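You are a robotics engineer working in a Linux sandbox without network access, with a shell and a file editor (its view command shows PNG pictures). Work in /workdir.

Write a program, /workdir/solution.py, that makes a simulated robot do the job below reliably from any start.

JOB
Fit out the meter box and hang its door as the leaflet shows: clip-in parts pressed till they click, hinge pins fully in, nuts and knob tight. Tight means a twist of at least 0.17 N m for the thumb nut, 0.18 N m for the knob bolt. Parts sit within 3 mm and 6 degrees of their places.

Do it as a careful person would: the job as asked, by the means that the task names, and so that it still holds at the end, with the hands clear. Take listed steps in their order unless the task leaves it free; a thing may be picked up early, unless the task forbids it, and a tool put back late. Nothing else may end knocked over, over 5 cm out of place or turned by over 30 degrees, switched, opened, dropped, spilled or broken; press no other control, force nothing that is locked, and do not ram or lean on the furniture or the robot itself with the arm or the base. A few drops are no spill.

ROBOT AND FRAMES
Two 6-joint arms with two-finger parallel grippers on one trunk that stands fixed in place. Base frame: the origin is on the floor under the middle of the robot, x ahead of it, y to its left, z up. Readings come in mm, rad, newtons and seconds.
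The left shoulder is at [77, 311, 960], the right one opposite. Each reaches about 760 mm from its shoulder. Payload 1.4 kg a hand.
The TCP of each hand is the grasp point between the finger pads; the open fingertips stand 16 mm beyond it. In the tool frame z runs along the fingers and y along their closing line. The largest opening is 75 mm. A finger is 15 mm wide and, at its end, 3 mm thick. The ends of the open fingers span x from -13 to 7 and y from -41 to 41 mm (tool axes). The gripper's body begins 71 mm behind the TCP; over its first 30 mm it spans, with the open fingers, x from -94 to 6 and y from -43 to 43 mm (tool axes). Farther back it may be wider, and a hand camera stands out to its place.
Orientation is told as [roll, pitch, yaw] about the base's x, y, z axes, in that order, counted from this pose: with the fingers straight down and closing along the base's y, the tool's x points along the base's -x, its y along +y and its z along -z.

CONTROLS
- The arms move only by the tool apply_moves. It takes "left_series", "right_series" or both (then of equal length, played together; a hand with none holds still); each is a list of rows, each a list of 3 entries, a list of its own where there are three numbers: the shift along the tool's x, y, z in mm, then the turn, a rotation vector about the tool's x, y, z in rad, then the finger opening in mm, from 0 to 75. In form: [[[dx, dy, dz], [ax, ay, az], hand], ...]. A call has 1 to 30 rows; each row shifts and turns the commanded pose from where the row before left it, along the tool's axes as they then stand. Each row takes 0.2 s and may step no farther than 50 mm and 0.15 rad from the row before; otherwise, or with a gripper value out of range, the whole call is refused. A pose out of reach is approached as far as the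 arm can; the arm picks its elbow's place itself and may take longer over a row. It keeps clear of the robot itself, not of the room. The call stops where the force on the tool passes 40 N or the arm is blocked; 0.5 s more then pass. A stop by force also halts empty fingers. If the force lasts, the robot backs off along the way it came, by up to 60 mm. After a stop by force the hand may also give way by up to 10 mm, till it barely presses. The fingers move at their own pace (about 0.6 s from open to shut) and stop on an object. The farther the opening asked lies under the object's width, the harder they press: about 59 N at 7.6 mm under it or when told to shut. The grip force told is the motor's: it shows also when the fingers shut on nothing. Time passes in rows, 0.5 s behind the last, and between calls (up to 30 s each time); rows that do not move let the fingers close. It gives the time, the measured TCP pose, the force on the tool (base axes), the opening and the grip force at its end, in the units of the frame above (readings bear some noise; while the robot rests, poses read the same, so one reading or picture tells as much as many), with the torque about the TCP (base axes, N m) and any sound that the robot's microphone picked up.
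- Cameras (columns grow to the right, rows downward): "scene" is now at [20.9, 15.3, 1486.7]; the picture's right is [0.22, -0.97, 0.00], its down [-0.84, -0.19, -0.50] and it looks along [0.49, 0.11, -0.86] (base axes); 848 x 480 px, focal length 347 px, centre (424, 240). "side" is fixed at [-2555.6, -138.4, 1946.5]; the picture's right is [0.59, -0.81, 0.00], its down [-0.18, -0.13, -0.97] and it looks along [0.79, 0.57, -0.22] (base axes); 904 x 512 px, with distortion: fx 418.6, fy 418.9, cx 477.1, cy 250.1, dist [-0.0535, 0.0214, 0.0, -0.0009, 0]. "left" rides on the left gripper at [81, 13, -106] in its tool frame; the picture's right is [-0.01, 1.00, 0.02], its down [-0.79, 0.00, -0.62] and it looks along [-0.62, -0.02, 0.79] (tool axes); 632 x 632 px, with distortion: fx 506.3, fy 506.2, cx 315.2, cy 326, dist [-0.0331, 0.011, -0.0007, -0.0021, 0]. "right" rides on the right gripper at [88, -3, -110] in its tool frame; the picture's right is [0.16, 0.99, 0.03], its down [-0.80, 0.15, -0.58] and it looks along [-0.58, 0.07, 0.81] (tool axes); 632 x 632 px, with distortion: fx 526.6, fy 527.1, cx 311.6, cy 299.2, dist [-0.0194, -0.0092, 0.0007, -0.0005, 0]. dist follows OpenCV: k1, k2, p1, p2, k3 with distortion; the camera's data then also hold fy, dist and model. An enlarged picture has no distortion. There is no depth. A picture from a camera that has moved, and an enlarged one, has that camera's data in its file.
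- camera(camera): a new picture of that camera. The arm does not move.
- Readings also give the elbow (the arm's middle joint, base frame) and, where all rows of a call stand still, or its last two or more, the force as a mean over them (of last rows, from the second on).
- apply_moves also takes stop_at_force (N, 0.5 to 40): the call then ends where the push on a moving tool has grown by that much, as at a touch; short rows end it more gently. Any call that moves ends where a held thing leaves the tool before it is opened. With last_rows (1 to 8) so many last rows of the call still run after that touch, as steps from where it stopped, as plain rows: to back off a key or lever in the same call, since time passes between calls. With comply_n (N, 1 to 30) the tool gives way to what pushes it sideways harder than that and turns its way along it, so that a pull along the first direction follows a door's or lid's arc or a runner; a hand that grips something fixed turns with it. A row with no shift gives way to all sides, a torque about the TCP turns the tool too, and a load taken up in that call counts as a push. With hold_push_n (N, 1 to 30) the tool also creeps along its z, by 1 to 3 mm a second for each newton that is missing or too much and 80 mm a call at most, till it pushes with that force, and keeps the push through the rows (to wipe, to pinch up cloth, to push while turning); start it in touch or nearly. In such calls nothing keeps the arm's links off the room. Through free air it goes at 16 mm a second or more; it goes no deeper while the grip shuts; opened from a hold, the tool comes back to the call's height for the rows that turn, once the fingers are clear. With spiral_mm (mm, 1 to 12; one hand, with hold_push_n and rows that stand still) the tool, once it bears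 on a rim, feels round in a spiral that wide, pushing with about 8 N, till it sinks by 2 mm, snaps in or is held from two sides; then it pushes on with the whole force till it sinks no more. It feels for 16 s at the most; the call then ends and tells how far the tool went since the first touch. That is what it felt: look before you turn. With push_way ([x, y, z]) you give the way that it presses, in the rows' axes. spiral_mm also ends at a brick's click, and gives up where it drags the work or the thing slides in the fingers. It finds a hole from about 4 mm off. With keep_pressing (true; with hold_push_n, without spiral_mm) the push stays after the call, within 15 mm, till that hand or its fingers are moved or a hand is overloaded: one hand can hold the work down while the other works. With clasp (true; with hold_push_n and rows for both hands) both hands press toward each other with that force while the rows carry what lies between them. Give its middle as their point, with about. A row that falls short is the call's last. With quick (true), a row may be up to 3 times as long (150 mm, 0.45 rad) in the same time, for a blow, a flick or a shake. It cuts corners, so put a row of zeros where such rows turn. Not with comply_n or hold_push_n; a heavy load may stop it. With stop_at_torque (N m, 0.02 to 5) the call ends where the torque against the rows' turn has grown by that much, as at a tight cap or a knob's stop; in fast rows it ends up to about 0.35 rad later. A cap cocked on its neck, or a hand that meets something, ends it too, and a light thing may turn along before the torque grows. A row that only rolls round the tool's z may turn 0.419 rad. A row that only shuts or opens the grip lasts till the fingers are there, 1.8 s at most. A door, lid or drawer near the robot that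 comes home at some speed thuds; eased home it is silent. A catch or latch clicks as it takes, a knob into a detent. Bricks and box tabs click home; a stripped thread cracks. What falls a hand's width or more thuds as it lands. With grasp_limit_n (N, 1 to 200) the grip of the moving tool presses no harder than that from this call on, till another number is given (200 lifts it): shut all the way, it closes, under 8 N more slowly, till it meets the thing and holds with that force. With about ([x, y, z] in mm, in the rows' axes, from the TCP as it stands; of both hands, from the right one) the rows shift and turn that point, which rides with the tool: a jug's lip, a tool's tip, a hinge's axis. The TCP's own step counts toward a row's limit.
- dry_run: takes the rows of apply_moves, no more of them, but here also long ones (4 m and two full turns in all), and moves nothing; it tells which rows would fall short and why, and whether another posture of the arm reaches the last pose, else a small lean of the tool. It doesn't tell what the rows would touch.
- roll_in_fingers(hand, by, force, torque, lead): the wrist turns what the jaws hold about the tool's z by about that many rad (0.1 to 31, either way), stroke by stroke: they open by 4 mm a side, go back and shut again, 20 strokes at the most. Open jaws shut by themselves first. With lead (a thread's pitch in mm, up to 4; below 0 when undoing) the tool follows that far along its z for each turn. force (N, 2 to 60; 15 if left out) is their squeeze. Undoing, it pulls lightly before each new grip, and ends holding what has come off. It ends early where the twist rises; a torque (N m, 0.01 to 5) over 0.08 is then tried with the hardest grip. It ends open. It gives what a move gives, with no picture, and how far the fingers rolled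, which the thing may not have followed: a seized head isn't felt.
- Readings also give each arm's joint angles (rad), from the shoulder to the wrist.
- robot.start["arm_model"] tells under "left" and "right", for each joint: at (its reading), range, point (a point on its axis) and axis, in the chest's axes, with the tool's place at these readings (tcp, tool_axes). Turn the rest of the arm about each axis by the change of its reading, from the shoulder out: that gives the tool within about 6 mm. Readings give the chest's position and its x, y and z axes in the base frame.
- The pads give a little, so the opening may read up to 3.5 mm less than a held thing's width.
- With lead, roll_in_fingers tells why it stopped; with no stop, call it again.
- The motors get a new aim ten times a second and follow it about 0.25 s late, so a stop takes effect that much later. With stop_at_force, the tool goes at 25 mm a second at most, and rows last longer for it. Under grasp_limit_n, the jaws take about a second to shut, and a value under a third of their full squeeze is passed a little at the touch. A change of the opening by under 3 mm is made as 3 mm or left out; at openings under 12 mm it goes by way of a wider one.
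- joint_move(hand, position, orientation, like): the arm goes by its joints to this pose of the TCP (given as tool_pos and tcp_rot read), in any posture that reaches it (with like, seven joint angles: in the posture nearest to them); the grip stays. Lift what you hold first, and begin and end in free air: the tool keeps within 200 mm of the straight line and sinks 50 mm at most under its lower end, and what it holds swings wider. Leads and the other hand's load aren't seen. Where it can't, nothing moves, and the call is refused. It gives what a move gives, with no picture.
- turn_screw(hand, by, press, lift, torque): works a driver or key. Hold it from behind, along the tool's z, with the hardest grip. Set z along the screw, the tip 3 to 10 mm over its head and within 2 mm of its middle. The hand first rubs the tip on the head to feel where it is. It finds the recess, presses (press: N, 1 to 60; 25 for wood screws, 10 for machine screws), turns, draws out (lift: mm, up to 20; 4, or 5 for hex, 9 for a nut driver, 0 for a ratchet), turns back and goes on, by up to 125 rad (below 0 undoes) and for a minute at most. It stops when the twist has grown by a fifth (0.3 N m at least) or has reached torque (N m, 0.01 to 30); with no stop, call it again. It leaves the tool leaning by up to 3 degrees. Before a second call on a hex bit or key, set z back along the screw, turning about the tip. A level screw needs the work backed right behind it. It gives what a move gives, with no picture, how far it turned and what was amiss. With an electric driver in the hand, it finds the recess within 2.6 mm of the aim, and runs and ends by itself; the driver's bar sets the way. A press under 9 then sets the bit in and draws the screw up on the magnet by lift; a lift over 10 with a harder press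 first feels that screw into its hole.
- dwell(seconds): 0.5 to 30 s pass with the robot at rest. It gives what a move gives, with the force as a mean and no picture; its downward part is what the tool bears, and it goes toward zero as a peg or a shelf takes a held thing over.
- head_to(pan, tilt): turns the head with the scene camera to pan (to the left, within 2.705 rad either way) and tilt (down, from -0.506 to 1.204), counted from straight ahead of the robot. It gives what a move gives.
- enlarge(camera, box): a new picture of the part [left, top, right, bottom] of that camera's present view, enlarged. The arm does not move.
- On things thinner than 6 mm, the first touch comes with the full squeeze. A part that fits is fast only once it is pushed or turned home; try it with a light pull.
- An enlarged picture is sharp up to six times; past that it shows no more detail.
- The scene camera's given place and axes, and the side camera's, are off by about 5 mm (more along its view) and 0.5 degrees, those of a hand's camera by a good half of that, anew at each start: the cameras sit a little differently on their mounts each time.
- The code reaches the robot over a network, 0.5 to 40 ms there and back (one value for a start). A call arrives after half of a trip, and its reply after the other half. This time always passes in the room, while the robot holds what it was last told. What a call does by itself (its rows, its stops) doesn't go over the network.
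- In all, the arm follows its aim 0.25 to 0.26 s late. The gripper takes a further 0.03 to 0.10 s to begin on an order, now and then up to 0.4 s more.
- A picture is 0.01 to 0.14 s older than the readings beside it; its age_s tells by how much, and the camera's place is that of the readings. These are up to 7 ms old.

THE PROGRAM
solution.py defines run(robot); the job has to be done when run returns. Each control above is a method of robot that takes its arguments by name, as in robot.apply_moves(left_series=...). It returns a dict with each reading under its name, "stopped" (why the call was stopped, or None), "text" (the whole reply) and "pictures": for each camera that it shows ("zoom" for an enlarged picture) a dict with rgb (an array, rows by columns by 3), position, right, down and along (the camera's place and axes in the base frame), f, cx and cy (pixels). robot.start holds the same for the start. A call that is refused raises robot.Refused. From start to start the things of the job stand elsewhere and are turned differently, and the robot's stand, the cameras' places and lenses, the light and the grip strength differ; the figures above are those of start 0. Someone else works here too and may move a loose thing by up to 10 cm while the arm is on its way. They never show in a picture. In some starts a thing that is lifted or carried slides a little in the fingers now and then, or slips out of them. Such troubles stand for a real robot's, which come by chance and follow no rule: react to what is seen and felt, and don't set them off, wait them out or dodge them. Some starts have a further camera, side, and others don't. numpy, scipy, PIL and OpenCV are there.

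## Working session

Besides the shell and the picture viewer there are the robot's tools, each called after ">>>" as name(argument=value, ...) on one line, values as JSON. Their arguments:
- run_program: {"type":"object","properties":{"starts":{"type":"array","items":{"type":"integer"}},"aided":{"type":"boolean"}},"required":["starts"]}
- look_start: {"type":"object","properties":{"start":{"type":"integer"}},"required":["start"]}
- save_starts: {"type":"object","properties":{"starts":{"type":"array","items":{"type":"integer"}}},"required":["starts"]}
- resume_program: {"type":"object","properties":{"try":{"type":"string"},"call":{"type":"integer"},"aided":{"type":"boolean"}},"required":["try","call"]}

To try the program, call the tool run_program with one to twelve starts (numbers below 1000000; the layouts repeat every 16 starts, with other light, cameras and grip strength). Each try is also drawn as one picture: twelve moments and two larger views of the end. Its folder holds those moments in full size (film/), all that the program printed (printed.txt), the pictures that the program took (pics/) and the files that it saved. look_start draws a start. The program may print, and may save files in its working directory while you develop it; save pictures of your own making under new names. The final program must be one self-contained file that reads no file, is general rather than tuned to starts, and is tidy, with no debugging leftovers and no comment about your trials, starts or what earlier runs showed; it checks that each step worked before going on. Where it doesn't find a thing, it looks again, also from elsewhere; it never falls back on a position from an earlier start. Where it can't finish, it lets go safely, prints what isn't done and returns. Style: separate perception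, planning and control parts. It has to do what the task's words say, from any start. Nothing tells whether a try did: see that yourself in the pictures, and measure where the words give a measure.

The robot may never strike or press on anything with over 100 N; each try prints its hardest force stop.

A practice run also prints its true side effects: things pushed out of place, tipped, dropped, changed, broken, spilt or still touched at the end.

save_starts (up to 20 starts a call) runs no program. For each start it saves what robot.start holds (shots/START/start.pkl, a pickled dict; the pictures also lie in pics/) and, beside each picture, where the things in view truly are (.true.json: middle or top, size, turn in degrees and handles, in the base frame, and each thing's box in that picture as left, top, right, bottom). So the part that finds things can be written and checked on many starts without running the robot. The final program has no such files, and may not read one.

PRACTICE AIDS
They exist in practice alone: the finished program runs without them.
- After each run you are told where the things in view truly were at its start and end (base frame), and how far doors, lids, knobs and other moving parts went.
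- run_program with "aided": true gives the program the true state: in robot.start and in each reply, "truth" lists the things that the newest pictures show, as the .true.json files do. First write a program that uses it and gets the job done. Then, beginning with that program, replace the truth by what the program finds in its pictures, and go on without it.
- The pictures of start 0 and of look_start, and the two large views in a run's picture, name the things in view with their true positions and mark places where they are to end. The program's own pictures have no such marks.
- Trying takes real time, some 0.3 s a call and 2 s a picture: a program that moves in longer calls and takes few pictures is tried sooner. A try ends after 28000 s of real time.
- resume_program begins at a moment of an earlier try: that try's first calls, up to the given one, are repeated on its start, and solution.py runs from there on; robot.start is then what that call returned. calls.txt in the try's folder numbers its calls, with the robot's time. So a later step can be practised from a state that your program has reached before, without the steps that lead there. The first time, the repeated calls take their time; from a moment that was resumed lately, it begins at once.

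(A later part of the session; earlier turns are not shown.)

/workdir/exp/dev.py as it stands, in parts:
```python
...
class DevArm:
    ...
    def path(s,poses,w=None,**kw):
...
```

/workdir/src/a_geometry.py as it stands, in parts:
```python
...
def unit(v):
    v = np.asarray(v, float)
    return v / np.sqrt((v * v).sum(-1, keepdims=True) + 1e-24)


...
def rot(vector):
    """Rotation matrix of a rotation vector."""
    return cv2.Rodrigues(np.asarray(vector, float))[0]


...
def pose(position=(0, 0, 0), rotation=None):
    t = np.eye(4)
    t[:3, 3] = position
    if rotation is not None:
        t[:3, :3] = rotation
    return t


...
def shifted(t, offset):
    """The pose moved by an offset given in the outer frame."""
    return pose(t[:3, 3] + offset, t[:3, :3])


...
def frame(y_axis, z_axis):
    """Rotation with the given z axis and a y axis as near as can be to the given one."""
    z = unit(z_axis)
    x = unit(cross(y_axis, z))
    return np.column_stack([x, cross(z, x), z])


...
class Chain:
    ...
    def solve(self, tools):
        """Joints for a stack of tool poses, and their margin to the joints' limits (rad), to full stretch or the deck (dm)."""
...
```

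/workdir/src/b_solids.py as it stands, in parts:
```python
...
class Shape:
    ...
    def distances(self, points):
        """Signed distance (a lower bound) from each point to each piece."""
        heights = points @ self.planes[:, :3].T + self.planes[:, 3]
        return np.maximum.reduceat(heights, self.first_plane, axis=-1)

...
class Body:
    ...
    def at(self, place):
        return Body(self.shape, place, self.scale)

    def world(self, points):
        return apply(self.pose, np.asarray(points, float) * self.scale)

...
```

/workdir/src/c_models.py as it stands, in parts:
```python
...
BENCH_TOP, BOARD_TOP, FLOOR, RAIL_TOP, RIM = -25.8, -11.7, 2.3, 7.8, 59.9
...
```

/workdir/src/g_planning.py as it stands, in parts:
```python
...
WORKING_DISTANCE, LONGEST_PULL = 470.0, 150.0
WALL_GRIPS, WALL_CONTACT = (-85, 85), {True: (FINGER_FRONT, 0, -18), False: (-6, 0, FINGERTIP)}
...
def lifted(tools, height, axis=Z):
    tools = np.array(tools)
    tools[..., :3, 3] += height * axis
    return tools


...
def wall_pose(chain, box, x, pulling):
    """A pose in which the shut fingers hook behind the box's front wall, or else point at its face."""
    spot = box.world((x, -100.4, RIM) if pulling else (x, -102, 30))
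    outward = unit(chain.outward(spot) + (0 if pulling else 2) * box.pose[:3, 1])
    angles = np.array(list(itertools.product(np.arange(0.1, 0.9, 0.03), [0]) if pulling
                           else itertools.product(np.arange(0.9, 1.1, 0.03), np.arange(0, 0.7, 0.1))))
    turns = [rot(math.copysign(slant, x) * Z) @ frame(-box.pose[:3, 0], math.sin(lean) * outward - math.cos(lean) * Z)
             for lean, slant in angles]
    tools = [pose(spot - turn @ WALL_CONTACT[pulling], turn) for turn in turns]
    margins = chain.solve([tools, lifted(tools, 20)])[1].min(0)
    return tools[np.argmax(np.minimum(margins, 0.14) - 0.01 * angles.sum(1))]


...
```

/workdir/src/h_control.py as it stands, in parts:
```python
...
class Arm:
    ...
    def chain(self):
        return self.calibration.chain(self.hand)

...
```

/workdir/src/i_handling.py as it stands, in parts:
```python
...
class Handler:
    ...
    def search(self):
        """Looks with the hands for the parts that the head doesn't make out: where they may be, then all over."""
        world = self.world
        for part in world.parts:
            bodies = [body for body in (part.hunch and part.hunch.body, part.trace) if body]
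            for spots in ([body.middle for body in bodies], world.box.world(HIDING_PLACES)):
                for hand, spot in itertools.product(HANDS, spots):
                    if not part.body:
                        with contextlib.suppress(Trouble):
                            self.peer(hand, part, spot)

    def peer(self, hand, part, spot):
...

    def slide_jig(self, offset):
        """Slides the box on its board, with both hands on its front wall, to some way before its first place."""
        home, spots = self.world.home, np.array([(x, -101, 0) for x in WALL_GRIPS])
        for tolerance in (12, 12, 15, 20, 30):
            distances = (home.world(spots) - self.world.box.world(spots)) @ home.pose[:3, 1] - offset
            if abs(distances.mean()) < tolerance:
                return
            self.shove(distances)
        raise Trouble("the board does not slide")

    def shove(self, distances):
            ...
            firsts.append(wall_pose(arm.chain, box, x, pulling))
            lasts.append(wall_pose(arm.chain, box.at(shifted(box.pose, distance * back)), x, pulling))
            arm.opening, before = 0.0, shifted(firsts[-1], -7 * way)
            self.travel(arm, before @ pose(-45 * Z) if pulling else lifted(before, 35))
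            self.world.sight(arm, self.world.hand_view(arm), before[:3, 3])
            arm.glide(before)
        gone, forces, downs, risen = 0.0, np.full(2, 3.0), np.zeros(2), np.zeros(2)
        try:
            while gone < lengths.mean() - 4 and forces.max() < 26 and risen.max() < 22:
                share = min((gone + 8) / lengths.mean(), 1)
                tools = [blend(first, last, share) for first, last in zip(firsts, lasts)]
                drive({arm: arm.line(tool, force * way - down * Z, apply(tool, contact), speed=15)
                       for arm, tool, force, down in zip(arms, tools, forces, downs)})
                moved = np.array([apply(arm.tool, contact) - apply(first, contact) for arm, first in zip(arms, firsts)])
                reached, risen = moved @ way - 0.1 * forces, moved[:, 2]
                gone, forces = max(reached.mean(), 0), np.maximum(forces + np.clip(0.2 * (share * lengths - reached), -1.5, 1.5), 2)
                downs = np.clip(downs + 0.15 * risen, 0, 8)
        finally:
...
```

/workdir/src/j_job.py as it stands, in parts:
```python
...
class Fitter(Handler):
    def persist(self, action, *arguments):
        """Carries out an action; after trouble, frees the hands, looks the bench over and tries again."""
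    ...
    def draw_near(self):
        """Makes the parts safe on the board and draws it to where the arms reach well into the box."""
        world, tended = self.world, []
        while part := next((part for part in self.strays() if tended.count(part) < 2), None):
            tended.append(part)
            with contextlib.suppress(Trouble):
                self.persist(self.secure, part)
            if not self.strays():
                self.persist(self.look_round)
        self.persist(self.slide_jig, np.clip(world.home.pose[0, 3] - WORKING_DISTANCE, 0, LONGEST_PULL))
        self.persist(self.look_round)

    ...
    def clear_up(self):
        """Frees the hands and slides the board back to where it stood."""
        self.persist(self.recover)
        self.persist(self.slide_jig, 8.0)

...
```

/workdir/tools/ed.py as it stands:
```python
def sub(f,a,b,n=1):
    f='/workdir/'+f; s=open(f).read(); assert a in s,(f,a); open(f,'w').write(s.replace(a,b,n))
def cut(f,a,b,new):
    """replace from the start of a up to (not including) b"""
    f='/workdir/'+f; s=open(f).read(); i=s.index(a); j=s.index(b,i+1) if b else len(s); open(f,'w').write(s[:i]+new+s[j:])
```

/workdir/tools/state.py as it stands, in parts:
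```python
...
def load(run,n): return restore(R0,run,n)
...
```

```bash
cd /workdir && cat src/f_world.py; cat exp/dev3.py; cat mk.sh; cat tools/l.sh tools/state.py tools/tr.py tools/q.py
```

```text
# ======================================================================================
# Perception, part 4: the state of the bench.
# ======================================================================================

HEAD_PAN, HEAD_TILT, TILE = 0.08, 0.92, np.array([159, 90])
SURE = 0.2
KIT = ((DOOR, 1), (FUSE_BOARD, 1), (METER, 1), (WINDOW, 1), (KNOB, 1), (SWITCH, 1), (COVER, 1), (CARRIER, 3), (LINK, 1),
       (CABLE_GROMMET, 2), (EARTH_GROMMET, 1), (NUT, 2), (PIN, 2))


class Trouble(Exception):
    """Something was not found, or an action did not come out as it should."""


class Stuck(Trouble):
    """A part could not be lifted."""


class Part:
    """One part of the kit: where it is (None while that is not known) and the step that has fitted it, if any.

    While it is missing, `trace` is where it was last known to be and `hunch` the best doubtful guess at it.
    """

    def __init__(self, kind, body=None):
        self.kind, self.body, self.fitted, self.failed_grasps = kind, body, None, []
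        self.trace = self.hunch = None

    def lose(self):
        self.body, self.trace, self.hunch = None, self.body, None


def jig_of(box):
    """The box, and the board and the pins' rack that it is joined to."""
    return [box, Body(BOARD, box.pose, box.scale), Body(RACK_SHAPE, box.pose, box.scale)]


def fit_jig(view, box, across, along, lean, turn):
    """Fits the jig to a view, given the doubts across and along the line of sight and about the level and upright axes."""
    doubt = spread([across, across, along], 0, frame(Y, box.middle - view.eye)) + spread(0, [lean, lean, turn])
    return align([view], jig_of(box), doubt, limit=1200)


def guess_box(view):
    """Where the box most likely stands in a view of the whole bench."""
    places = itertools.product(range(450, 771, 80), range(-240, 321, 80), range(-105, -74, 5))
    hits = [slide(view, Body(BOX, pose((x, y, 765), rot(Z * yaw * DEG)), 0.96), 14) for x, y, yaw in places]
    boxes = [box.at(shifted(box.pose, farther * unit(box.middle - view.eye)))
             for _, box in sorted(hits, key=lambda hit: -hit[0])[:6] for farther in (-50, -25, 0, 25, 50)]
    fit, box = max(((fit_jig(view, box, 5, 14, 0.01, 0.04), box) for box in boxes), key=lambda pair: pair[0].score)
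    return box.at(fit.motion @ box.pose)


class World:
    """Keeps track of the box on its board and of the parts, by the head's and the hands' cameras."""

    def __init__(self, robot):
        self.robot, self.parts, self.home, self.greys = robot, [], None, {}
        start = robot.start
        self.calibration = Calibration({
            hand: inverse(pose_from_reading(start[hand + "_tool_pos"], start[hand + "_tcp_rot"]))
            @ camera_pose(start["pictures"][hand]) for hand in HANDS})

    @property
    def box(self):
        return self.calibration.box

    @property
    def jig(self):
        return jig_of(self.box)

    def bodies(self, *without):
        return self.jig + [part.body for part in self.parts if part.body and part not in without]

    def relief(self, *without):
        return bench_relief(self.home, self.bodies(*without))

    def whole_view(self):
        return View(self.robot.camera(camera="scene")["pictures"]["scene"])

    def scene_view(self, points):
        """A sharp view from the head of the region round some points."""
        pixels = self.overview.project(points)
        low, high = np.clip([pixels.min(0) - 6, pixels.max(0) + 6], 0, self.overview.size)
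        counts = np.maximum(np.ceil((high - low) / (TILE - 1)), 1).astype(int)
        first = np.clip((low + high - counts * (TILE - 1)) / 2, 0, None).astype(int)
        corners = [np.minimum(first + index * (TILE - 1), self.overview.size - TILE) for index in np.ndindex(*counts)]
        tiles = [self.robot.enlarge(camera="scene", box=[*c.tolist(), *(c + TILE).tolist()]) for c in corners]
        return View(stitch([tile["pictures"]["zoom"] for tile in tiles]), self.calibration.mount("scene"))

    def hand_view(self, arm):
        reply = self.robot.camera(camera=arm.hand)
        picture = reply["pictures"][arm.hand]
        arm.listen(reply)
        arm.note_pose(camera_pose(picture) @ inverse(self.calibration.mounts[arm.hand]))
        view = View(picture, arm.tool @ self.calibration.mount(arm.hand))
        view.blockers = [Body(gripper_shape(round(arm.width)), arm.tool)] + ([arm.held] if arm.part else [])
        return view

    def find_box(self):
        """Turns the head to the bench and finds the box."""
        for pan, tilt in ((0, 0), (0.12, -0.05), (-0.12, 0.05)):
            self.robot.head_to(pan=HEAD_PAN + pan, tilt=HEAD_TILT + tilt)
            view = self.overview = self.whole_view()
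            self.calibration.mounts["scene"] = view.pose
            box = self.calibration.box = guess_box(view)
            sharp = self.scene_view(self.jig[1].corners)
            box = box.at(fit_jig(sharp.reduced(2), box, 1.5, 5, 0.008, 0.004).motion @ box.pose)
            fit = fit_jig(sharp, box, 2, 2, 0.004, 0.004)
            if fit.score > 0.3:
                twist = pose_twist(fit.motion @ box.pose @ inverse(self.box.pose), fit.pivot)
                fit = Fit(twist, fit.pivot, fit.score, fit.information, fit.samples)
                return self.calibration.learn(self._among_jig("scene"), sharp, fit, spread(0.3, 0.001))
        raise Trouble("the box was not found")

    def _among_jig(self, camera, arm=None):
        """A function that gives a camera's pose among the jig's bodies as they now stand, by the filter's state."""
        then = self.box

        def place():
            now, eye = self.box, (arm.tool if arm else np.eye(4)) @ self.calibration.mount(camera)
            return then.place(pose(now.local(eye[:3, 3]), now.pose[:3, :3].T @ eye[:3, :3]))

        return place

    def sight_fingers(self, arm, view):
        """Learns from the empty fingers' outline how the camera sits on the hand."""
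        view = copy.copy(view)
        view.pose, view.blockers = self.calibration.mount(arm.hand), []
        return self.calibration.observe(lambda: self.calibration.mount(arm.hand), view,
                                        [Body(gripper_shape(round(arm.width, 1)), np.eye(4))], np.zeros(3),
                                        spread(0.3, 0.01), 0.35)

    def sight(self, arm, view, pivot, least=0.3):
        """Learns from the things in a hand's view where the hand is. Tells whether they were recognised."""
        self.calibration.wander(arm.hand, 30)
        camera = self._among_jig(arm.hand, arm)
        view.move_to(camera())
        firm, loose = self._firm_and_loose()
        return self.calibration.observe(camera, view, firm, pivot, spread(0.15, 0.001), least, loose).score >= least

    def sight_part(self, arm, view, part):
        """Corrects a lying part's place, and the hand's height over it, from a view. Tells whether it was there."""
        body, near = part.body, [other for other in self.bodies(part) if other.distance(part.body.middle) < 200]
        turn = min(3.0 / body.radius, 0.1)
        doubt, least = spread([2.2, 2.2, 0.5], [0.25 * turn, 0.25 * turn, 0.8 * turn]), part.kind.least_score
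        eye = view.pose
        fit = self.calibration.observe(self._among_jig(arm.hand, arm), view, [body], body.middle, doubt, least, near)
        if fit.score >= least:
            twist = pose_twist(view.pose @ inverse(eye) @ fit.motion, body.middle)
            twist = np.linalg.solve(fit.information + np.linalg.inv(doubt @ doubt.T), fit.information @ twist)
            part.body = body.at(twist_pose(twist, body.middle) @ body.pose)
        return fit.score >= least

    def sight_depth(self, view, part, axis=Z):
        """Corrects how deep a part sits in its seat. Tells whether it is seen there, or None if the seat is hidden."""
        doubt = spread([0.8, 0.8, 2.5], [0.005, 0.005, 0.22 if part.kind.round else 0.005], frame(X + Y, axis))
        fit = align([view], [part.body], doubt, None, self.bodies(part))
        if fit.samples < 25:
            return None
        if fit.score > part.kind.least_score:
            part.body = part.body.at(shifted(part.body.pose, axis * (fit.twist[:3] @ axis)))
        return fit.score > part.kind.least_score

    def sight_load(self, arm, view, doubt):
        """Corrects how a part sits in the fingers: by about the doubt, or farther if it has plainly slid.

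        Tells whether the view, as far as it shows the part, agrees.
        """
        tool, held, least = arm.tool, arm.held, arm.part.kind.least_score
        view = copy.copy(view)
        view.blockers = view.blockers[:1]

        def fit_within(shift):
            across = spread([shift, 0.6, 0.15 * shift ** 2], 0, frame(tool[:3, 1], held.middle - view.eye))
            turn = spread(0, [0.012, np.clip(shift / held.radius, 0.04, 0.12), 0.012], tool)
            return align([view], [held], across + turn, apply(tool, PAD_MIDDLE), self.bodies(), 200)

        near, far = fit_within(doubt), fit_within(4.0)
        fit = near if near.score > max(least, far.score - 0.12) else far
        if fit.score > least and near.samples > 40:
            place = inverse(tool) @ fit.motion @ held.pose
            aside = apply(place, arm.pinched)[1]
            arm.load = held.at(shifted(place, (np.clip(aside, -1, 1) - aside) * Y))
        return fit.score > least or near.samples <= 40

    def take_stock(self):
        """Fixes the box's place as known and finds all the parts."""
        self.calibration.settle("box", "scene")
        box = self.home = self.box
        self.overview.pose = self.calibration.mount("scene")
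        self.parts = [Part(kind) for kind, count in KIT for _ in range(count)]
        for part, place in zip((part for part in self.parts if part.kind in (KNOB, PIN)), (KNOB_IN_RACK, *PINS_IN_RACK)):
            part.body = Body(part.kind.shape, box.place(place), box.scale)
        self.survey()

    def move_jig(self, motion):
        """Notes that the board has slid, with all that is on it."""
        self.calibration.box = self.box.at(motion @ self.box.pose)
        for part in self.parts:
            part.body = part.body and part.body.at(motion @ part.body.pose)

    def track_jig(self, doubt=3.0):
        """Finds from the head how far the board has slid."""
        def found(share):
            firm, loose = self._firm_and_loose()
            level = spread([share, min(share, 15), 0], [0, 0, min(share, 20) / 250])
            fit = (align_widely(view, firm, level, self.box.middle, loose) if share > 5
                   else align([view], firm, level, self.box.middle, loose, limit=1200))
            if fit.score > 0.3:
                self.move_jig(twist_pose(fit.twist * [1, 1, 0, 0, 0, 1], fit.pivot))
            return fit.score > 0.3

        for doubt in (doubt, 50.0):
            view = self.scene_view(self.jig[1].corners if doubt > 5 else self.box.corners)
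            if found(doubt) and (doubt <= 5 or found(2.0)):
                return
        raise Trouble("the box is not seen where it should be")

    def _firm_and_loose(self):
        return (self.jig + [part.body for part in self.parts if part.body and part.fitted],
                [part.body for part in self.parts if part.body and not part.fitted])

    def finder(self, view, camera):
        return Finder(view, self.box, self.home, self.greys[camera])

    def note_grey(self, view, camera):
        """Notes, from a view of the empty box, how steel looks to a camera."""
        pixels = view.project(self.box.world(np.random.default_rng(0).uniform(BOX.low, BOX.high, (400, 3))))
        seen = view.shows(pixels)
        for body in view.blockers:
            seen &= ~body.hides(view.at_height(pixels, self.box.pose[2, 3]), view.eye)
        if camera not in self.greys and seen.sum() > 100:
            self.greys[camera] = np.median(view.rgb[tuple(pixels[seen, ::-1].astype(int).T)], axis=0)

    def survey(self):
        """Looks over the whole bench for the parts whose place is not known, or that have left it."""
        area = rectangle(2 * BENCH_HALF, (BENCH_FRONT - 10, BOARD_Y[1] + 70), BOARD_TOP)
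        view = self.scene_view(np.vstack([self.box.world(area), self.home.world(area)]))
        self.note_grey(view, "scene")
        finder, earlier = self.finder(view, "scene"), collections.defaultdict(list)
        for part in self.parts:
            if part.body and not part.fitted:
                guess = finder.recheck(part.kind, part.body, self.bodies(part))
                part.body = guess.body
                if guess.score < part.kind.least_score + SURE:
                    part.lose()
                    earlier[part.kind].append(guess)
        for margin in (SURE, -0.03):
            self.find_missing(finder, margin, earlier)

    def find_missing(self, finder, margin=0.1, earlier=None):
        """Takes the guesses for missing parts whose score lies by a margin over the least one."""
        for kind in dict.fromkeys(part.kind for part in self.parts if not part.body):
            missing = [part for part in self.parts if part.kind is kind and not part.body]
            ground = self.relief(*(part for part in self.parts if not (part.fitted or part.kind.large)))
            traces = [part.trace for part in missing if part.trace]
            guesses = finder.find(kind, len(missing), self.bodies(), ground, earlier[kind] if earlier else (), traces)
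            for part, guess in zip(missing, guesses):
                if guess.score > kind.least_score + margin:
                    part.body = guess.body
                elif guess.score > (part.hunch.score if part.hunch else 0.1):
                    part.hunch = guess


import pickle, time, os, traceback
np.set_printoptions(precision=2,suppress=True,linewidth=200)
class Spy:
    def __init__(s,r): s.r=r; s.start=r.start; s.Refused=r.Refused; s.n=0; s.truth=[]; s.last=r.start; s.t0=time.time()
    def __getattr__(s,name):
        f=getattr(s.r,name)
        def g(**kw):
            s.n+=1; o=f(**kw)
            if o.get('truth'): s.truth=o['truth']; pickle.dump((s.n,s.truth),open('truth.pkl','ab'))
            if name in('camera','joint_move') and 'heard' in o['text']: log('NOTE',name,re.findall('heard.*',o['text']))
            if 'left_tool_pos' in o:
                s.last=o
                if name=='apply_moves' and note().strip(): log('NOTE',note())
            return o
        return g
SPY=[None]
def stamp(): return f'[{SPY[0].n} {SPY[0].last["clock"]:.0f}s]'
def log(*a): print(stamp(),*a,file=open('log.txt','a'))
def say(*a): print(stamp(),*a,flush=True); log(*a)
def note(): return ' | '.join(l for l in SPY[0].last['text'].split('\n') if not l.startswith(('clock','left','right','chest','head','stops so far')))
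def tr(name): return [(t['centre'],t['yaw'],t['tilt']) for t in SPY[0].truth if t['name']==name]
def drawn(v,bs,name,others=(),zoom=1):
    im=cv2.resize(v.rgb,None,fx=zoom,fy=zoom,interpolation=cv2.INTER_CUBIC)
    if bs:
        e=EdgeSet(v,bs,others,np.zeros(3),3000)
        for u in (e.pixels+.5)*zoom-.5: cv2.circle(im,tuple((u*16).astype(int)),6,(255,0,255),-1,cv2.LINE_AA,4)
    os.makedirs('dbg',exist_ok=True); cv2.imwrite(f'dbg/{SPY[0].n:04d}_{name.replace(" ","_")}.jpg',im[:,:,::-1],[1,85])
_align=align
LAST=[None]
def align(*a,**k):
    LAST[0]=_align(*a,**k); return LAST[0]
def fs(): f=LAST[0]; return f'{f.score:.2f} n{f.samples} {f.twist[:3].round(1)} {(f.twist[3:]/DEG).round(1)}'
def hook(cls,name,after=None,before=None):
    f=getattr(cls,name)
    def g(s,*a,**k):
        if before: before(s,*a,**k)
        r=f(s,*a,**k)
        if after: after(s,r,*a,**k)
        return r
    setattr(cls,name,g)
def off(arm,place,world):
    d=arm.held.pose@inverse(place); R=world.box.pose[:3,:3]; t=pose_twist(d,place[:3,3]); return f'{(t[:3]@R).round(1)} {(t[3:]@R/DEG).round(1)}'
def lean(T): return f'{math.acos(np.clip(-T[2,2],-1,1))/DEG:.0f}'
hook(World,'sight',lambda s,r,arm,view,*a,**k: log('   sight',fs()))
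hook(World,'sight_part',lambda s,r,arm,view,part,*a,**k:(log('   part',part.kind.name,fs()),drawn(view,[part.body],'part_'+part.kind.name)))
hook(World,'sight_depth',lambda s,r,view,part,*a,**k:(log('   depth',part.kind.name,r,fs()),drawn(view,[part.body],'depth_'+part.kind.name,s.bodies(part))))
def _load(s,r,arm,view,*a,**k):
    log('   load',fs(),'w',arm.width); v=copy.copy(view); v.blockers=v.blockers[:1]; drawn(v,[arm.held]+s.jig[:1]+[p.body for p in s.parts if p.fitted and p.body],'load_'+arm.part.kind.name)
hook(World,'sight_load',_load)
hook(World,'track_jig',lambda s,r,*a,**k:log('   jig',fs(),s.calibration['box']))
FD=[None]
hook(World,'finder',lambda s,r,*a:FD.__setitem__(0,r))
hook(World,'survey',lambda s,r,*a:(log('survey missing',[p.kind.name for p in s.parts if not p.body]),drawn(FD[0].view.reduced(2),[p.body for p in s.parts if p.body and not p.fitted],'survey')))
hook(Finder,'recheck',lambda s,r,kind,body,*a:r.score<kind.least_score+.25 and log('   recheck',kind.name,body.middle.round(),round(r.score,2),fs()))
hook(Finder,'find',lambda s,r,kind,*a:log('   find',kind.name,[(round(float(g.score),2),g.body.middle.round()) for g in r]))
hook(Arm,'home_in',lambda s,r,goal,*a,**k:log('   home',(s.tool-goal)[:3,3].round(1)))
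ARC=[0]
hook(Arm,'arc',lambda s,r,t,a,ang,*x:ARC.__setitem__(0,ang))
hook(Arm,'follow',lambda s,r,p:(ARC[0]<0 and log(f'   twist {s.twist:.2f} by {ARC[0]/DEG:.0f}',s.width,lean(s.tool),(s.posture.lead/DEG).round(1)),ARC.__setitem__(0,0)))
hook(Fitter,'misfit',lambda s,r,*a:log('  misfit',round(r[0],1),r[1][:2].round(1)))
hook(Arm,'glide',lambda s,r,goal,*a,**k: a and norm(a[0])>5 and log('   push',round(norm(a[0])),(s.tool-goal)[:3,3].round(1),SPY[0].last[s.hand+'_wrist_force']))
hook(Handler,'pick',lambda s,r,part,grasp,*a:say('NO ROOM',part.kind.name) if not r else log('pick',part.kind.name,grasp.hand,f'{grasp.width:.1f} reads {r.width} lean',lean(r.tool),'grip',SPY[0].last[r.hand+'_grip_force'],'tip',apply(inverse(r.load.pose),(0,0,FINGERTIP)).round(1),'plan',apply(grasp.tool,(0,0,FINGERTIP)).round(1)))
hook(Handler,'check',lambda s,r,arm,place,*a:log('  off',off(arm,place,s.world),'lean',lean(arm.tool)))
def _ti(s,t): say('TROUBLE',str(t)[:100]); log(str(t)[100:],''.join([f'{x.name}:{x.lineno} ' for x in traceback.extract_stack()[-12:-1] if x.name!='g']))
Trouble.__init__=_ti
hook(Fitter,'carry_out',lambda s,r,st:checkpoint(s,st.kind.name))
hook(Fitter,'draw_near',lambda s,r:checkpoint(s,'pulled'),lambda s:checkpoint(s,'bearings'))
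hook(Fitter,'clear_up',lambda s,r:(checkpoint(s,'end'),say('home off',s.world.home.local(s.world.box.pose[:3,3])[:2].round(),round((yaw_of(s.world.box.pose)-yaw_of(s.world.home.pose))/DEG,1),f'{time.time()-SPY[0].t0:.0f}s real {time.process_time():.0f}s cpu')))
_run=run
def run(robot): SPY[0]=Spy(robot); _run(SPY[0])
class Pk(pickle.Pickler):
    def persistent_id(s,o):
        if isinstance(o,Spy): return 'SPY'
        if isinstance(o,(Kind,Shape,type)):
            for k,v in globals().items():
                if v is o: return k
                if isinstance(v,Kind) and v.shape is o: return k+'.shape'
class Un(pickle.Unpickler):
    def persistent_load(s,k): return SPY[0] if k=='SPY' else eval(k)
def checkpoint(h,tag=''):
    with open(f'state{SPY[0].n}.pkl','wb') as f: Pk(f).dump(h.__dict__)
    log('CHECKPOINT',tag,f'{time.time()-SPY[0].t0:.0f}s real {time.process_time():.0f}s cpu')
def restore(robot,run,n):
    SPY[0]=Spy(robot); h=Fitter.__new__(Fitter); h.__dict__.update(Un(open(f'/workdir/runs/{run}/state{n}.pkl','rb')).load()); SPY[0].n=n; return h
#!/bin/bash
cd /workdir; cat src/*.py ${@/#/exp/} > solution.py; python3 -c "exec(compile(open('solution.py').read(),'solution.py','exec'))"
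#!/bin/bash
awk -v a=$2 -v b=$3 '{n=substr($1,2)+0; if(n>=a&&n<=b) print}' /workdir/runs/$1/log.txt | grep -v "${4:-XXXX}" | sed 's/ [0-9]*s\]/]/; s/  */ /g; s/\[ /[/g' | cut -c1-${W:-130}
"""from state import *; h=load(run,n): a checkpoint, offline"""
import glob,sys
exec(compile(''.join(open(f).read() for f in sorted(glob.glob('/workdir/src/*.py')))+open('/workdir/exp/dev3.py').read(),'solution.py','exec'))
from sheet import sheet
import json
def log(*a): pass
def drawn(*a,**k): pass
class R0: start={'clock':0}; Refused=Exception
def load(run,n): return restore(R0,run,n)
def pic(run,n):
    f=glob.glob(f'/workdir/runs/{run}/pics/{n:03d}_*.png')[0]; p=json.load(open(f[:-3]+'json')); p['rgb']=cv2.imread(f)[:,:,::-1].copy(); return p
import functools
@functools.lru_cache(None)
def picmap(run):
    c=[int(l.split()[0]) for l in open(f'/workdir/runs/{run}/calls.txt') if l.split()[-1] in('camera','enlarge')]
    f=sorted((x for x in glob.glob(f'/workdir/runs/{run}/pics/*.png') if not os.path.basename(x).startswith('000_')),key=lambda x:int(os.path.basename(x).split('_')[0]))
    assert len(c)>=len(f),(len(c),len(f))
    return dict(zip(c[len(c)-len(f):],f))
def pic(run,n):
    f=picmap(run)[n]; p=json.load(open(f[:-3]+'json')); p['rgb']=cv2.imread(f)[:,:,::-1].copy(); p['name']=f.split('_')[-1][:-4]; return p
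"""tr.py RUN name lo hi: truth changes"""
import pickle,sys
f=open(f'/workdir/runs/{sys.argv[1]}/truth.pkl','rb'); last=None
try:
    while 1:
        n,t=pickle.load(f)
        if int(sys.argv[3])<=n<=int(sys.argv[4]):
            c=[([round(v) for v in x['centre']],round(x['yaw']),round(x['tilt'])) for x in t if sys.argv[2] in x['name']]
            if c and c!=last: print(n,c); last=c
except EOFError: pass
"""q.py RUN n n ...: as-read pose at the last hand picture before call n"""
from state import *
run=sys.argv[1]
st=sorted(int(os.path.basename(x)[5:-4]) for x in glob.glob(f'/workdir/runs/{run}/state*.pkl'))
for n in map(int,sys.argv[2:]):
    h=load(run,max([s for s in st if s<=n] or st[:1]))
    m=max(k for k,f in picmap(run).items() if k<=n and f[-8:] in('left.png','ight.png')); p=pic(run,m); hand=p['name']
    T=camera_pose(p)@inverse(h.calibration.mounts[hand]); q,mg=AS_READ[hand].solve(T); P=AS_READ[hand].frames(q)[0]
    print(m,hand,'tcp',T[:3,3].round(),'cam',np.round(p['position']),'wrist',P[-1].round(),'lean',lean(T),'q',(q/DEG).round(),'margin %.2f'%mg,'off',(h.calibration[hand,'offset']/DEG).round(1))
```

```bash
cd /workdir && tools/l.sh 044_start25 120 220 | head -60; cd tools; python3 tr.py 044_start25 box 0 400 | head; sed -n 135,175p ../runs/044_start25/calls.txt; for r in 042_start19 042_start22 042_start23 042_start20 044_start21 044_start24 044_start26 039_start18; do echo $r; python3 tr.py $r "meter box" 0 4000 | cut -c1-60| tr '\n' ' ' | cut -c1-600; echo; done; ls ../runs | tail -22
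```

```text
[121] sight 0.55 n189 [-0.1 -0.2 0.2] [-0. 0.1 0.1]
[121] part thumb nut 0.45 n88 [1.4 1.3 0.2] [0.4 -1.5 2. ]
[121] part thumb nut 0.53 n99 [-1.3 -0.3 0.2] [-0.4 0.4 -2.1]
[129] jig 0.68 n1200 [0.1 -0. 0. ] [0. 0. 0.] [568.31 144.01 755.05 -1.55 0.93]
[135] survey missing []
[138] sight 0.58 n500 [1.3 0.3 0.6] [-0. 0. -0.2]
[142] sight 0.53 n500 [-2.3 3.5 1. ] [0.1 0. 0.3]
[170] jig 0.62 n1200 [-0.1 -0.1 0. ] [0. 0. 0.] [429.46 151.43 755.05 -1.49 0.93]
[172] sight 0.70 n500 [0.3 -1.1 0.7] [0. 0.1 -0. ]
[172] TROUBLE a pose is out of reach
[172] run:2759 run:2676 draw_near:2498 persist:2470 slide_jig:2394 shove:2409 glide:2084 line:2067 waypoint:2062 
[180] jig 0.61 n1200 [-0.2 -0.2 0. ] [0. 0. -0.] [429.45 151.42 755.05 -1.49 0.93]
[192] survey missing []
[194] sight 0.69 n500 [0.3 -1.2 0.3] [-0. 0.1 -0.1]
[194] TROUBLE a pose is out of reach
[194] run:2759 run:2676 draw_near:2498 persist:2470 slide_jig:2394 shove:2409 glide:2084 line:2067 waypoint:2062 
[202] jig 0.61 n1200 [-0.4 -0.2 0. ] [0. 0. -0.] [429.38 151.41 755.05 -1.49 0.93]
[214] survey missing []
[216] sight 0.72 n500 [0.6 -0.8 0.5] [-0. 0.1 -0. ]
[216] TROUBLE a pose is out of reach
[216] run:2759 run:2676 draw_near:2498 persist:2470 slide_jig:2394 shove:2409 glide:2084 line:2067 waypoint:2062 
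135 261.9 s enlarge
136 263.3 s joint_move
137 268.5 s apply_moves
138 268.5 s camera
139 270.8 s apply_moves
140 271.6 s joint_move
141 277.8 s apply_moves
142 277.8 s camera
143 280.1 s apply_moves
144 282.1 s apply_moves
145 283.4 s apply_moves
146 284.9 s apply_moves
147 286.2 s apply_moves
148 287.6 s apply_moves
149 288.8 s apply_moves
150 290.1 s apply_moves
151 292.7 s apply_moves
152 294.4 s apply_moves
153 295.6 s apply_moves
154 297.0 s apply_moves
155 298.3 s apply_moves
156 299.7 s apply_moves
157 303.4 s apply_moves
158 305.6 s apply_moves
159 307.0 s apply_moves
160 308.4 s apply_moves
161 309.2 s joint_move
162 313.9 s apply_moves
163 314.6 s joint_move
164 321.1 s apply_moves
165 321.1 s enlarge
166 321.2 s enlarge
167 321.2 s enlarge
168 321.3 s enlarge
169 321.4 s enlarge
170 321.4 s enlarge
171 326.7 s apply_moves
172 326.8 s camera
173 328.7 s apply_moves
174 333.1 s apply_moves
175 333.1 s enlarge
042_start19

042_start22

042_start23

042_start20

044_start21

044_start24

044_start26

039_start18

037_start3
037_start6
038_start1
038_start2
038_start3
038_start6
039_start18
039_start19
039_start22
039_start23
040_start17
040_start23
041_start23
042_start19
042_start20
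042_start22
042_start23
043_start20
044_start21
044_start24
044_start25
044_start26
```

```bash
cd /workdir && for r in 038_start1 039_start18 042_start19 042_start20 042_start22 042_start23 044_start21 044_start24 044_start25 044_start26; do echo $r; grep " jig " runs/$r/log.txt | awk '{print $1,$(NF-4),$(NF-3),$(NF-1)}' | tr -d '[' | awk '{if(NR==1||($2-x)^2+($3-y)^2>25){printf "%s:(%d,%d,%s) ",$1,$2,$3,$4}; x=$2;y=$3}'; echo; done; cat src/c_models.py | head -120
```

```text
038_start1

039_start18
92:(549,105,-1.52) 235:(450,102,-1.51) 263:(473,104,-1.5) 1410:(547,112,-1.52) 
042_start19
91:(654,118,-1.64) 160:(491,123,-1.69) 185:(514,119,-1.73) 1570:(647,100,-1.62) 
042_start20
72:(635,-29,-1.59) 187:(489,-19,-1.53) 
042_start22
88:(656,38,-1.58) 259:(488,44,-1.51) 286:(528,38,-1.59) 308:(505,42,-1.55) 1702:(659,37,-1.56) 
042_start23
70:(581,-14,-1.64) 194:(457,-11,-1.67) 219:(483,-13,-1.66) 1634:(574,-12,-1.68) 
044_start21
72:(614,107,-1.48) 157:(458,92,-1.5) 182:(475,93,-1.5) 1335:(607,107,-1.45) 
044_start24
77:(594,133,-1.58) 118:(453,125,-1.64) 143:(476,124,-1.63) 1292:(588,114,-1.59) 
044_start25
86:(568,144,-1.55) 170:(429,151,-1.49) 
044_start26
80:(668,92,-1.47) 258:(523,74,-1.49) 1394:(668,92,-1.48) 

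# ======================================================================================
# The kit's parts at full size (a kit is some percent larger or smaller as a whole).
# Each part's frame has the box's axes once it is fitted: x right, y back, z up.
# ======================================================================================

ALONG_X = pose(rotation=rot(Y * math.pi / 2))
BENCH_TOP, BOARD_TOP, FLOOR, RAIL_TOP, RIM = -25.8, -11.7, 2.3, 7.8, 59.9
BOARD_X, BOARD_Y, BENCH_HALF, BENCH_FRONT = (-459.6, 459.6), (-195.2, 154.4), 575.0, -231.0
STUDS = ((-92.0, -10.0), (92.0, -10.0))
CABLE_HOLES, EARTH_HOLE = ((-88.0, -67.0), (88.0, -67.0)), (-42.0, -67.0)
KNOB_HOLE, HINGE_Y, HINGE_Z, HINGE_END = (0.0, -83.0), 112.0, 62.0, 134.0
RACK = np.array([-381.8, -141.35, BOARD_TOP])
PINS_IN_RACK = [pose(RACK + (30.5, y, 21.8), rot(-Y * math.pi / 2)) for y in (-24, 24)]
KNOB_IN_RACK = pose(RACK + (59.0, 0.0, 12.2), rot(Z * math.pi / 8))
FUSE_BASES, BASE_FLOOR = ((30.8, 25.5), (62.8, 25.5), (94.8, 25.5)), 10.7
SWITCH_FRAME, METER_FRAME, LINK_FRAME = (-89.1, 26.5), (-29.05, 2.4), (36.75, -37.55)
CUT_OUT, DOOR_TOP = (-29.0, 45.9), 13.55


def box_items():
    items = fence((0, 0), (260.8, 200.8), 1.6, (FLOOR, RIM), "steel") + [block(264, 204, (0, FLOOR), "steel")]
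    items += [block(228.3, (y - 6.6, y + 6.6), (FLOOR, RAIL_TOP), "steel", weight=0.5) for y in (-10.1, 67.5)]
    items += [drum(2.9, (RAIL_TOP, 22.0), "steel", at, 12) for at in STUDS]
    items += [Mark(circle(8.3, FLOOR, at), "hole") for at in CABLE_HOLES]
    items += [Mark(circle(5.8, FLOOR, EARTH_HOLE), "hole"), Mark(circle(3.1, RIM + 0.2, KNOB_HOLE, 12), "hole"),
              block(22.2, (-100.4, -73.0), (53.0, RIM + 0.2), "steel")]
    for side, ends in itertools.product((-1, 1), ((92.0, 104.0), (122.0, HINGE_END))):
        items.append(drum(5.25, sorted(side * np.array(ends)), "steel", (-HINGE_Z, HINGE_Y), 16).moved(ALONG_X))
    return items


def board_items():
    items = [block(BOARD_X, BOARD_Y, (BENCH_TOP, BOARD_TOP), "wood")]
    for side in (-1, 1):
        for x, y in (((107, 151), (-108, -102)), ((132, 151), (-102, -81)), ((132, 151), (82, 110))):
            items.append(block(side * np.array(x), y, (BOARD_TOP, 7), "iron", weight=0))
    return items


def rack_items():
    items = [block((-42.8, 76.6), 83.5, (0, 7.7), "wood"), block((45, 73), 28, (7.7, 26.2), "wood")]
    for y in (-24, 24):
        items += [block((-9, 23), (y - 9, y + 9), (7.7, 19.8), "wood"),
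                  block((-9, 23), (y - 9, y - 2.4), (19.8, 24), "wood"),
                  block((-9, 23), (y + 2.4, y + 9), (19.8, 24), "wood"),
                  block((-28, -16.7), (y - 2.7, y + 2.7), (7.7, 16.3), "wood")]
    return [item.moved(pose(RACK)) for item in items]


def fuse_board_items():
    items = [block(240, 123, (0, 4.1), "brown", bevel=0.5)]
    items += [Mark(circle(3.55, 4.1, (x, -37.5), 12), "hole") for x, _ in STUDS]
    for at, size in ((SWITCH_FRAME, (18.7, 54.9)), (METER_FRAME, (52.7, 92.7)), (LINK_FRAME, (44.7, 16.8))):
        items += fence(at, size, 3.0, (4.1, 9.1), "black")
    for at in FUSE_BASES:
        items += fence(at, (14.55, 42.5), 4.85, (BASE_FLOOR, 19.0), "white")
        items.append(block(24.25, 52.2, (4.1, BASE_FLOOR), "white").moved(pose((*at, 0))))
    return items


def door_items():
    x, y = CUT_OUT
    items = [block(271.3, 211.3, (0, DOOR_TOP), "steel"), block(68, (-17, -7), (33, 41.5), "steel", bevel=1.5),
             Mark(rectangle((x - 23.75, x + 23.75), (y - 18.75, y + 18.75), DOOR_TOP), "hole"),
             Mark(rectangle((31.7, 88.6), (27.3, 64.4), DOOR_TOP), "yellow"),
             Mark(circle(4.25, DOOR_TOP, KNOB_HOLE, 12), "hole")]
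    for side in (-1, 1):
        strap = sorted((side * 105.2, side * 120.7))
        items += [block((side * 26, side * 34), (-17, -7), (DOOR_TOP, 33), "steel", bevel=1.0),
                  block(strap, (85.3, 107.5), (DOOR_TOP, DOOR_TOP + 1.6), "steel"),
                  drum(5.25, strap, "steel", (-13.0, HINGE_Y), 16).moved(ALONG_X)]
    return items


def meter_items():
    return [block(51.8, 92, (0, 7.9), "black", bevel=0.8), block(51.5, (-14.9, 46), (7.9, 34.3), "black", bevel=2.0),
            block(42.9, (-42.9, -20), (7.9, 18.2), "black", bevel=0.7),
            Mark(rectangle(44.5, (-14.3, 42.0), 34.3), "white"), Mark(rectangle(37.2, (19.8, 34.65), 34.3), "ink"),
            *(Mark(circle(3.0, 18.2, (x, -31.3), 12), "brass") for x in (-15, -5, 5, 15))]


def grommet_items(radius, colour):
    spigot, recess = radius - 5.0, radius - 6.5
    return [drum((spigot - 1.3, spigot), (0, 1.6), colour, weight=0.6), drum(spigot, (1.6, 5.5), colour, weight=0.6),
            drum(radius, (5.5, 14.0), colour), drum((radius, recess), (14.0, 17.0), colour, weight=0.6),
            Mark(circle(recess, 17.0), "hole", weight=0)]


def nut_items():
    return [drum(7.0, (0, 6.0), "brass"), drum(11.6, (6.0, 16.0), "brass", sides=12),
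            Mark(circle(3.1, 16.0), "hole"), Mark(circle(3.1, 0.0)[::-1], "hole")]


def carrier_items():
    return [block(14, 42, (0, 11.3), "white", bevel=0.6), block(14, 42, (11.3, 16.9), "ivory", bevel=1.5),
            block(11, 30, (16.9, 31), "white", bevel=2.6)]


def link_items():
    return [block(44, 15.8, (0, 8.2), "black", bevel=1.0), block(39.8, 11.2, (8.2, 19.1), "brass", bevel=0.5),
            *(Mark(circle(3.25, 19.1, (x, 0), 12), "screw") for x in (-13, 0, 13))]


def switch_items():
    return [block(17.9, 54, (0, 23.9), "white", bevel=0.7), block(17.9, 28, (23.9, 33.1), "white", bevel=0.7),
            block(12, 5.8, (33.1, 39), "red", bevel=1.0)]


def pin_items():
    return [drum((0.4, 2.0), (0, 4.5), "steel", sides=12), drum(2.0, (4.5, 43.5), "steel", sides=12),
            drum(5.5, (43.5, 61.0), "steel")]


def window_items():
    return [*fence((0, 0), (40, 30), 3.4, (0, 4.0), "black"), *fence((0, 0), (40, 30), 8.0, (4.0, 12.7), "black")]


def knob_items():
    return [drum(15.0, (20.0, 32.0), "grey", sides=8, smooth=False, bevel=0.5), drum(8.0, (14.0, 20.0), "grey"),grep: runs/038_start1/log.txt: No such file or directory
```

```bash
cd /workdir/tools && export OMP_NUM_THREADS=1 && cat > /tmp/t1.py <<'E'
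import sys; sys.path.insert(0,'/workdir/tools')
from state import *
h=load('044_start25',86)
box=h.world.box
def wall_pose2(chain, box, x, pulling):
    spot = box.world((x, -100.4, RIM) if pulling else (x, -102, 30))
    outward = unit(chain.outward(spot) + (0 if pulling else 2) * box.pose[:3, 1])
    angles = np.array(list(itertools.product(np.arange(0.1, 0.9, 0.03), [0]) if pulling
                           else itertools.product(np.arange(0.51, 1.1, 0.03), np.arange(0, 0.7, 0.1))))
    turns = [rot(math.copysign(slant, x) * Z) @ frame(-box.pose[:3, 0], math.sin(lean) * outward - math.cos(lean) * Z)
             for lean, slant in angles]
    tools = [pose(spot - turn @ WALL_CONTACT[pulling], turn) for turn in turns]
    margins = chain.solve([tools, lifted(tools, 20)])[1].min(0)
    k=np.argmax(np.minimum(margins, 0.14) - 0.01 * np.abs(angles-(0 if pulling else (0.9,0))).sum(1))
    return tools[k],angles[k],margins[k]
for y in (-90,50,150,200):
  for bx in (400,430,450,470,520,690):
    b=box.at(shifted(box.pose,(bx-box.pose[0,3],y-box.pose[1,3],0)))
    s=''
    for arm,x in zip(h.arms.values(),WALL_GRIPS):
        T=wall_pose(arm.chain,b,x,False); T2,a,m=wall_pose2(arm.chain,b,x,False)
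        s+=f'  {arm.hand} old {arm.chain.solve(T)[1]:.2f} new {m:.2f} {a} before {arm.chain.solve(shifted(T2,-10*X))[1]:.2f}'
    print(bx,y,s)
E
python3 /tmp/t1.py; cat d_plan.py
```

```text
from calib import *
import time
J=pickle.load(open('/workdir/data/jigs2.pkl','rb')); Fd=pickle.load(open('/workdir/data/found.pkl','rb'))
K={k.name:k for k,_ in KIT}
cams={h:(85,0,-110) for h in HANDS}; offs={h:np.zeros(6) for h in HANDS}
for n in [int(a) for a in sys.argv[1:]] or range(16):
    T,s,_=J[n]; home=Body(BOX,T,s); M=pose(-T[:3,1]*np.clip(T[0,3]-WORKING_DISTANCE,0,LONGEST_PULL)); T=M@T; box=Body(BOX,T,s); jig=[Body(x,T,s) for x in(BOX,BOARD,RACK_SHAPE)]
    parts=[Part(K[k],Body(K[k].shape,M@p,s)) for k,p in Fd[n] if k not in('knob bolt','hinge pin')]+[Part(k,Body(k.shape,box.place(p),s)) for k,p in zip((KNOB,PIN,PIN),[KNOB_IN_RACK]+PINS_IN_RACK)]; o=f'{n:2d} x{T[0,3]:4.0f} y{T[1,3]:4.0f}'; t0=time.time()
    jig0=[b.at(home.pose) for b in jig]
    for p in parts: p.body=p.body.at(inverse(M)@p.body.pose)
    class H: world=type('W',(),dict(box=home,parts=parts))
    for p in Handler.strays(H):
        rel=bench_relief(home,jig0+[q.body for q in parts if q is not p]); P=Planner(p.kind,s,Space(rel,home,AS_READ)); o+=' '+p.kind.name.split()[-1][:2]+':'
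        for i in range(5):
            pl=resting_places(p.kind,home,rel,p.body.middle); t=P.first_transfer(p.body.pose,[x for x in pl if x[2,2]>.9],pl,HOVER*Z)
            if not t: o+='X'; break
            lean=lambda pl:math.acos(-(pl@t.grasp.tool)[2,2].clip(-1,1))/DEG
            o+=f'{t.grasp.hand[0].upper()}{lean(p.body.pose):.0f}>{lean(t.place):.0f}'; p.body=p.body.at(t.place)
            if t.final: break
    o+=' |'
    for p in parts: p.body=p.body.at(M@p.body.pose)
    for st in STEPS:
        kind=st.kind; seat=box.place(pose(st.seat,st.turn))
        p=min((p for p in parts if p.kind is kind and not p.fitted),key=lambda p:norm(p.body.middle-seat[:3,3])); goals=[seat]; o+=' '+kind.name.split()[-1][:2]+':'
        rel=bench_relief(home,jig+[q.body for q in parts if q is not p]); sp=Space(rel,home,AS_READ); P=Planner(kind,s,sp)
        for i in range(5):
            t=P.first_transfer(p.body.pose,goals,wide_resting_places(kind,box,home,rel) if kind.large else resting_places(kind,box,rel,p.body.middle),(st.rim*s+18)*seat[:3,2])
            if not t: o+='X'; break
            lean=lambda pl:math.acos(-(pl@t.grasp.tool)[2,2].clip(-1,1))/DEG
            o+=f'{t.grasp.hand[0].upper()}{lean(p.body.pose):.0f}>{lean(t.place):.0f}'; p.body=p.body.at(t.place)
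            if t.final: break
        p.body=p.body.at(seat); p.fitted=True
        if st.fastening=='thread':
            r=turning_stroke(kind,s,seat,sp); o+=f'({r[0][0]}{len(r[1])*7.5-7.5:.0f}@{math.acos(-r[1][0][2,2].clip(-1,1))/DEG:.0f})' if r else '(X)'
    print(o,f'{time.time()-t0:.0f}s',flush=True)Traceback (most recent call last):
  File "/tmp/t1.py", line 3, in <module>
    h=load('044_start25',86)
  File "/workdir/tools/state.py", line 9, in load
    def load(run,n): return restore(R0,run,n)
                            ~~~~~~~^^^^^^^^^^
  File "solution.py", line 2773, in restore
FileNotFoundError: [Errno 2] No such file or directory: '/workdir/runs/044_start25/state86.pkl'
```

```bash
cd /workdir/tools && export OMP_NUM_THREADS=1 && ls ../runs/044_start25/state*; n=$(ls ../runs/044_start25/state* | head -1 | sed 's/.*state//; s/.pkl//'); sed -i "s/'044_start25',86/'044_start25',$n/" /tmp/t1.py; python3 /tmp/t1.py
```

```text
../runs/044_start25/state49.pkl
400 -90   left old 0.02 new 0.06 [0.51 0.6 ] before -0.04  right old -0.01 new 0.02 [0.51 0.6 ] before -0.06
430 -90   left old 0.17 new 0.17 [0.9 0.5] before 0.07  right old 0.17 new 0.17 [0.9 0.6] before 0.07
450 -90   left old 0.20 new 0.20 [0.9 0.3] before 0.10  right old 0.19 new 0.15 [0.54 0.  ] before 0.05
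470 -90   left old 0.24 new 0.24 [0.9 0. ] before 0.14  right old 0.20 new 0.20 [0.9 0. ] before 0.10
520 -90   left old 0.74 new 0.74 [0.9 0. ] before 0.64  right old 0.47 new 0.47 [0.9 0. ] before 0.43
690 -90   left old 0.85 new 0.84 [0.9 0. ] before 0.93  right old 1.19 new 1.19 [0.9 0. ] before 1.16
400 50   left old -0.00 new 0.02 [0.51 0.6 ] before -0.08  right old 0.03 new 0.10 [0.51 0.6 ] before 0.01
430 50   left old 0.19 new 0.19 [0.9 0.6] before 0.12  right old 0.18 new 0.18 [0.9 0.5] before 0.08
450 50   left old 0.16 new 0.16 [0.9 0.3] before 0.06  right old 0.14 new 0.14 [0.9 0.2] before 0.05
470 50   left old 0.23 new 0.23 [0.9 0. ] before 0.13  right old 0.26 new 0.25 [0.9 0. ] before 0.16
520 50   left old 0.52 new 0.52 [0.9 0. ] before 0.48  right old 0.74 new 0.74 [0.9 0. ] before 0.64
690 50   left old 1.22 new 1.22 [0.9 0. ] before 1.19  right old 1.01 new 1.00 [0.9 0. ] before 1.10
400 150   left old -0.03 new -0.03 [0.51 0.6 ] before -0.12  right old 0.10 new 0.14 [0.51 0.6 ] before 0.05
430 150   left old 0.10 new 0.14 [0.84 0.6 ] before 0.06  right old 0.14 new 0.14 [0.9 0.4] before 0.05
450 150   left old 0.17 new 0.16 [0.54 0.  ] before 0.06  right old 0.19 new 0.14 [0.81 0.1 ] before 0.04
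470 150   left old 0.16 new 0.16 [0.9 0. ] before 0.13  right old 0.29 new 0.29 [0.9 0. ] before 0.19
520 150   left old 0.36 new 0.36 [0.9 0. ] before 0.32  right old 0.77 new 0.77 [0.9 0. ] before 0.67
690 150   left old 1.11 new 1.11 [0.9 0. ] before 1.06  right old 0.46 new 0.45 [0.9 0. ] before 0.53
400 200   left old -0.02 new -0.02 [0.99 0.6 ] before -0.05  right old 0.12 new 0.16 [0.51 0.6 ] before 0.07
430 200   left old 0.12 new 0.14 [0.75 0.6 ] before 0.05  right old 0.16 new 0.16 [0.9 0.4] before 0.07
450 200   left old 0.15 new 0.16 [0.54 0.  ] before 0.06  right old 0.15 new 0.15 [0.9 0.1] before 0.05
470 200   left old 0.15 new 0.15 [0.87 0.  ] before 0.11  right old 0.30 new 0.30 [0.9 0. ] before 0.20
520 200   left old 0.32 new 0.32 [0.9 0. ] before 0.28  right old 0.78 new 0.78 [0.9 0. ] before 0.69
690 200   left old 1.08 new 1.08 [0.9 0. ] before 1.03  right old 0.19 new 0.18 [0.93 0.  ] before 0.26
```

```bash
cd /workdir/tools && cat > /tmp/e.py <<'E'
import sys; sys.path.insert(0,'/workdir/tools')
from ed import *
sub('src/g_planning.py',"itertools.product(np.arange(0.9, 1.1, 0.03), np.arange(0, 0.7, 0.1))))","itertools.product(np.arange(0.66, 1.1, 0.03), np.arange(0, 0.9, 0.1))))")
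sub('src/g_planning.py',"""    margins = chain.solve([tools, lifted(tools, 20)])[1].min(0)
    return tools[np.argmax(np.minimum(margins, 0.14) - 0.01 * angles.sum(1))]""","""    margins = chain.solve([tools, lifted(tools, 20)])[1].min(0)
    return tools[np.argmax(np.minimum(margins, 0.14) - 0.01 * np.abs(angles - (0 if pulling else 0.9, 0)).sum(1))]""")
sub('src/i_handling.py','''    def slide_jig(self, offset):''','''    def slide_jig(self, offset, tolerance):''')
sub('src/i_handling.py','''        for tolerance in (12, 12, 15, 20, 30):''','''        for leeway in (0, 0, 3, 8, 18):''')
sub('src/i_handling.py','''            if abs(distances.mean()) < tolerance:''','''            if abs(distances.mean()) < tolerance + leeway:''')
sub('src/i_handling.py','''        try:
            while gone < lengths.mean() - 4 and''','''        overrun = min(20, lengths.mean() / 2) if pulling else 4
        try:
            while gone < lengths.mean() - overrun and''')
sub('src/j_job.py','''        self.persist(self.slide_jig, np.clip(world.home.pose[0, 3] - WORKING_DISTANCE, 0, LONGEST_PULL))
''','''        with contextlib.suppress(Trouble):
            self.persist(self.slide_jig, np.clip(world.home.pose[0, 3] - WORKING_DISTANCE, 0, LONGEST_PULL), 25)
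''')
sub('src/j_job.py','''self.persist(self.slide_jig, 8.0)''','''self.persist(self.slide_jig, 8, 12)''')
E
python3 /tmp/e.py; cd /workdir; ./mk.sh dev3.py
```

```text
(no output)
```

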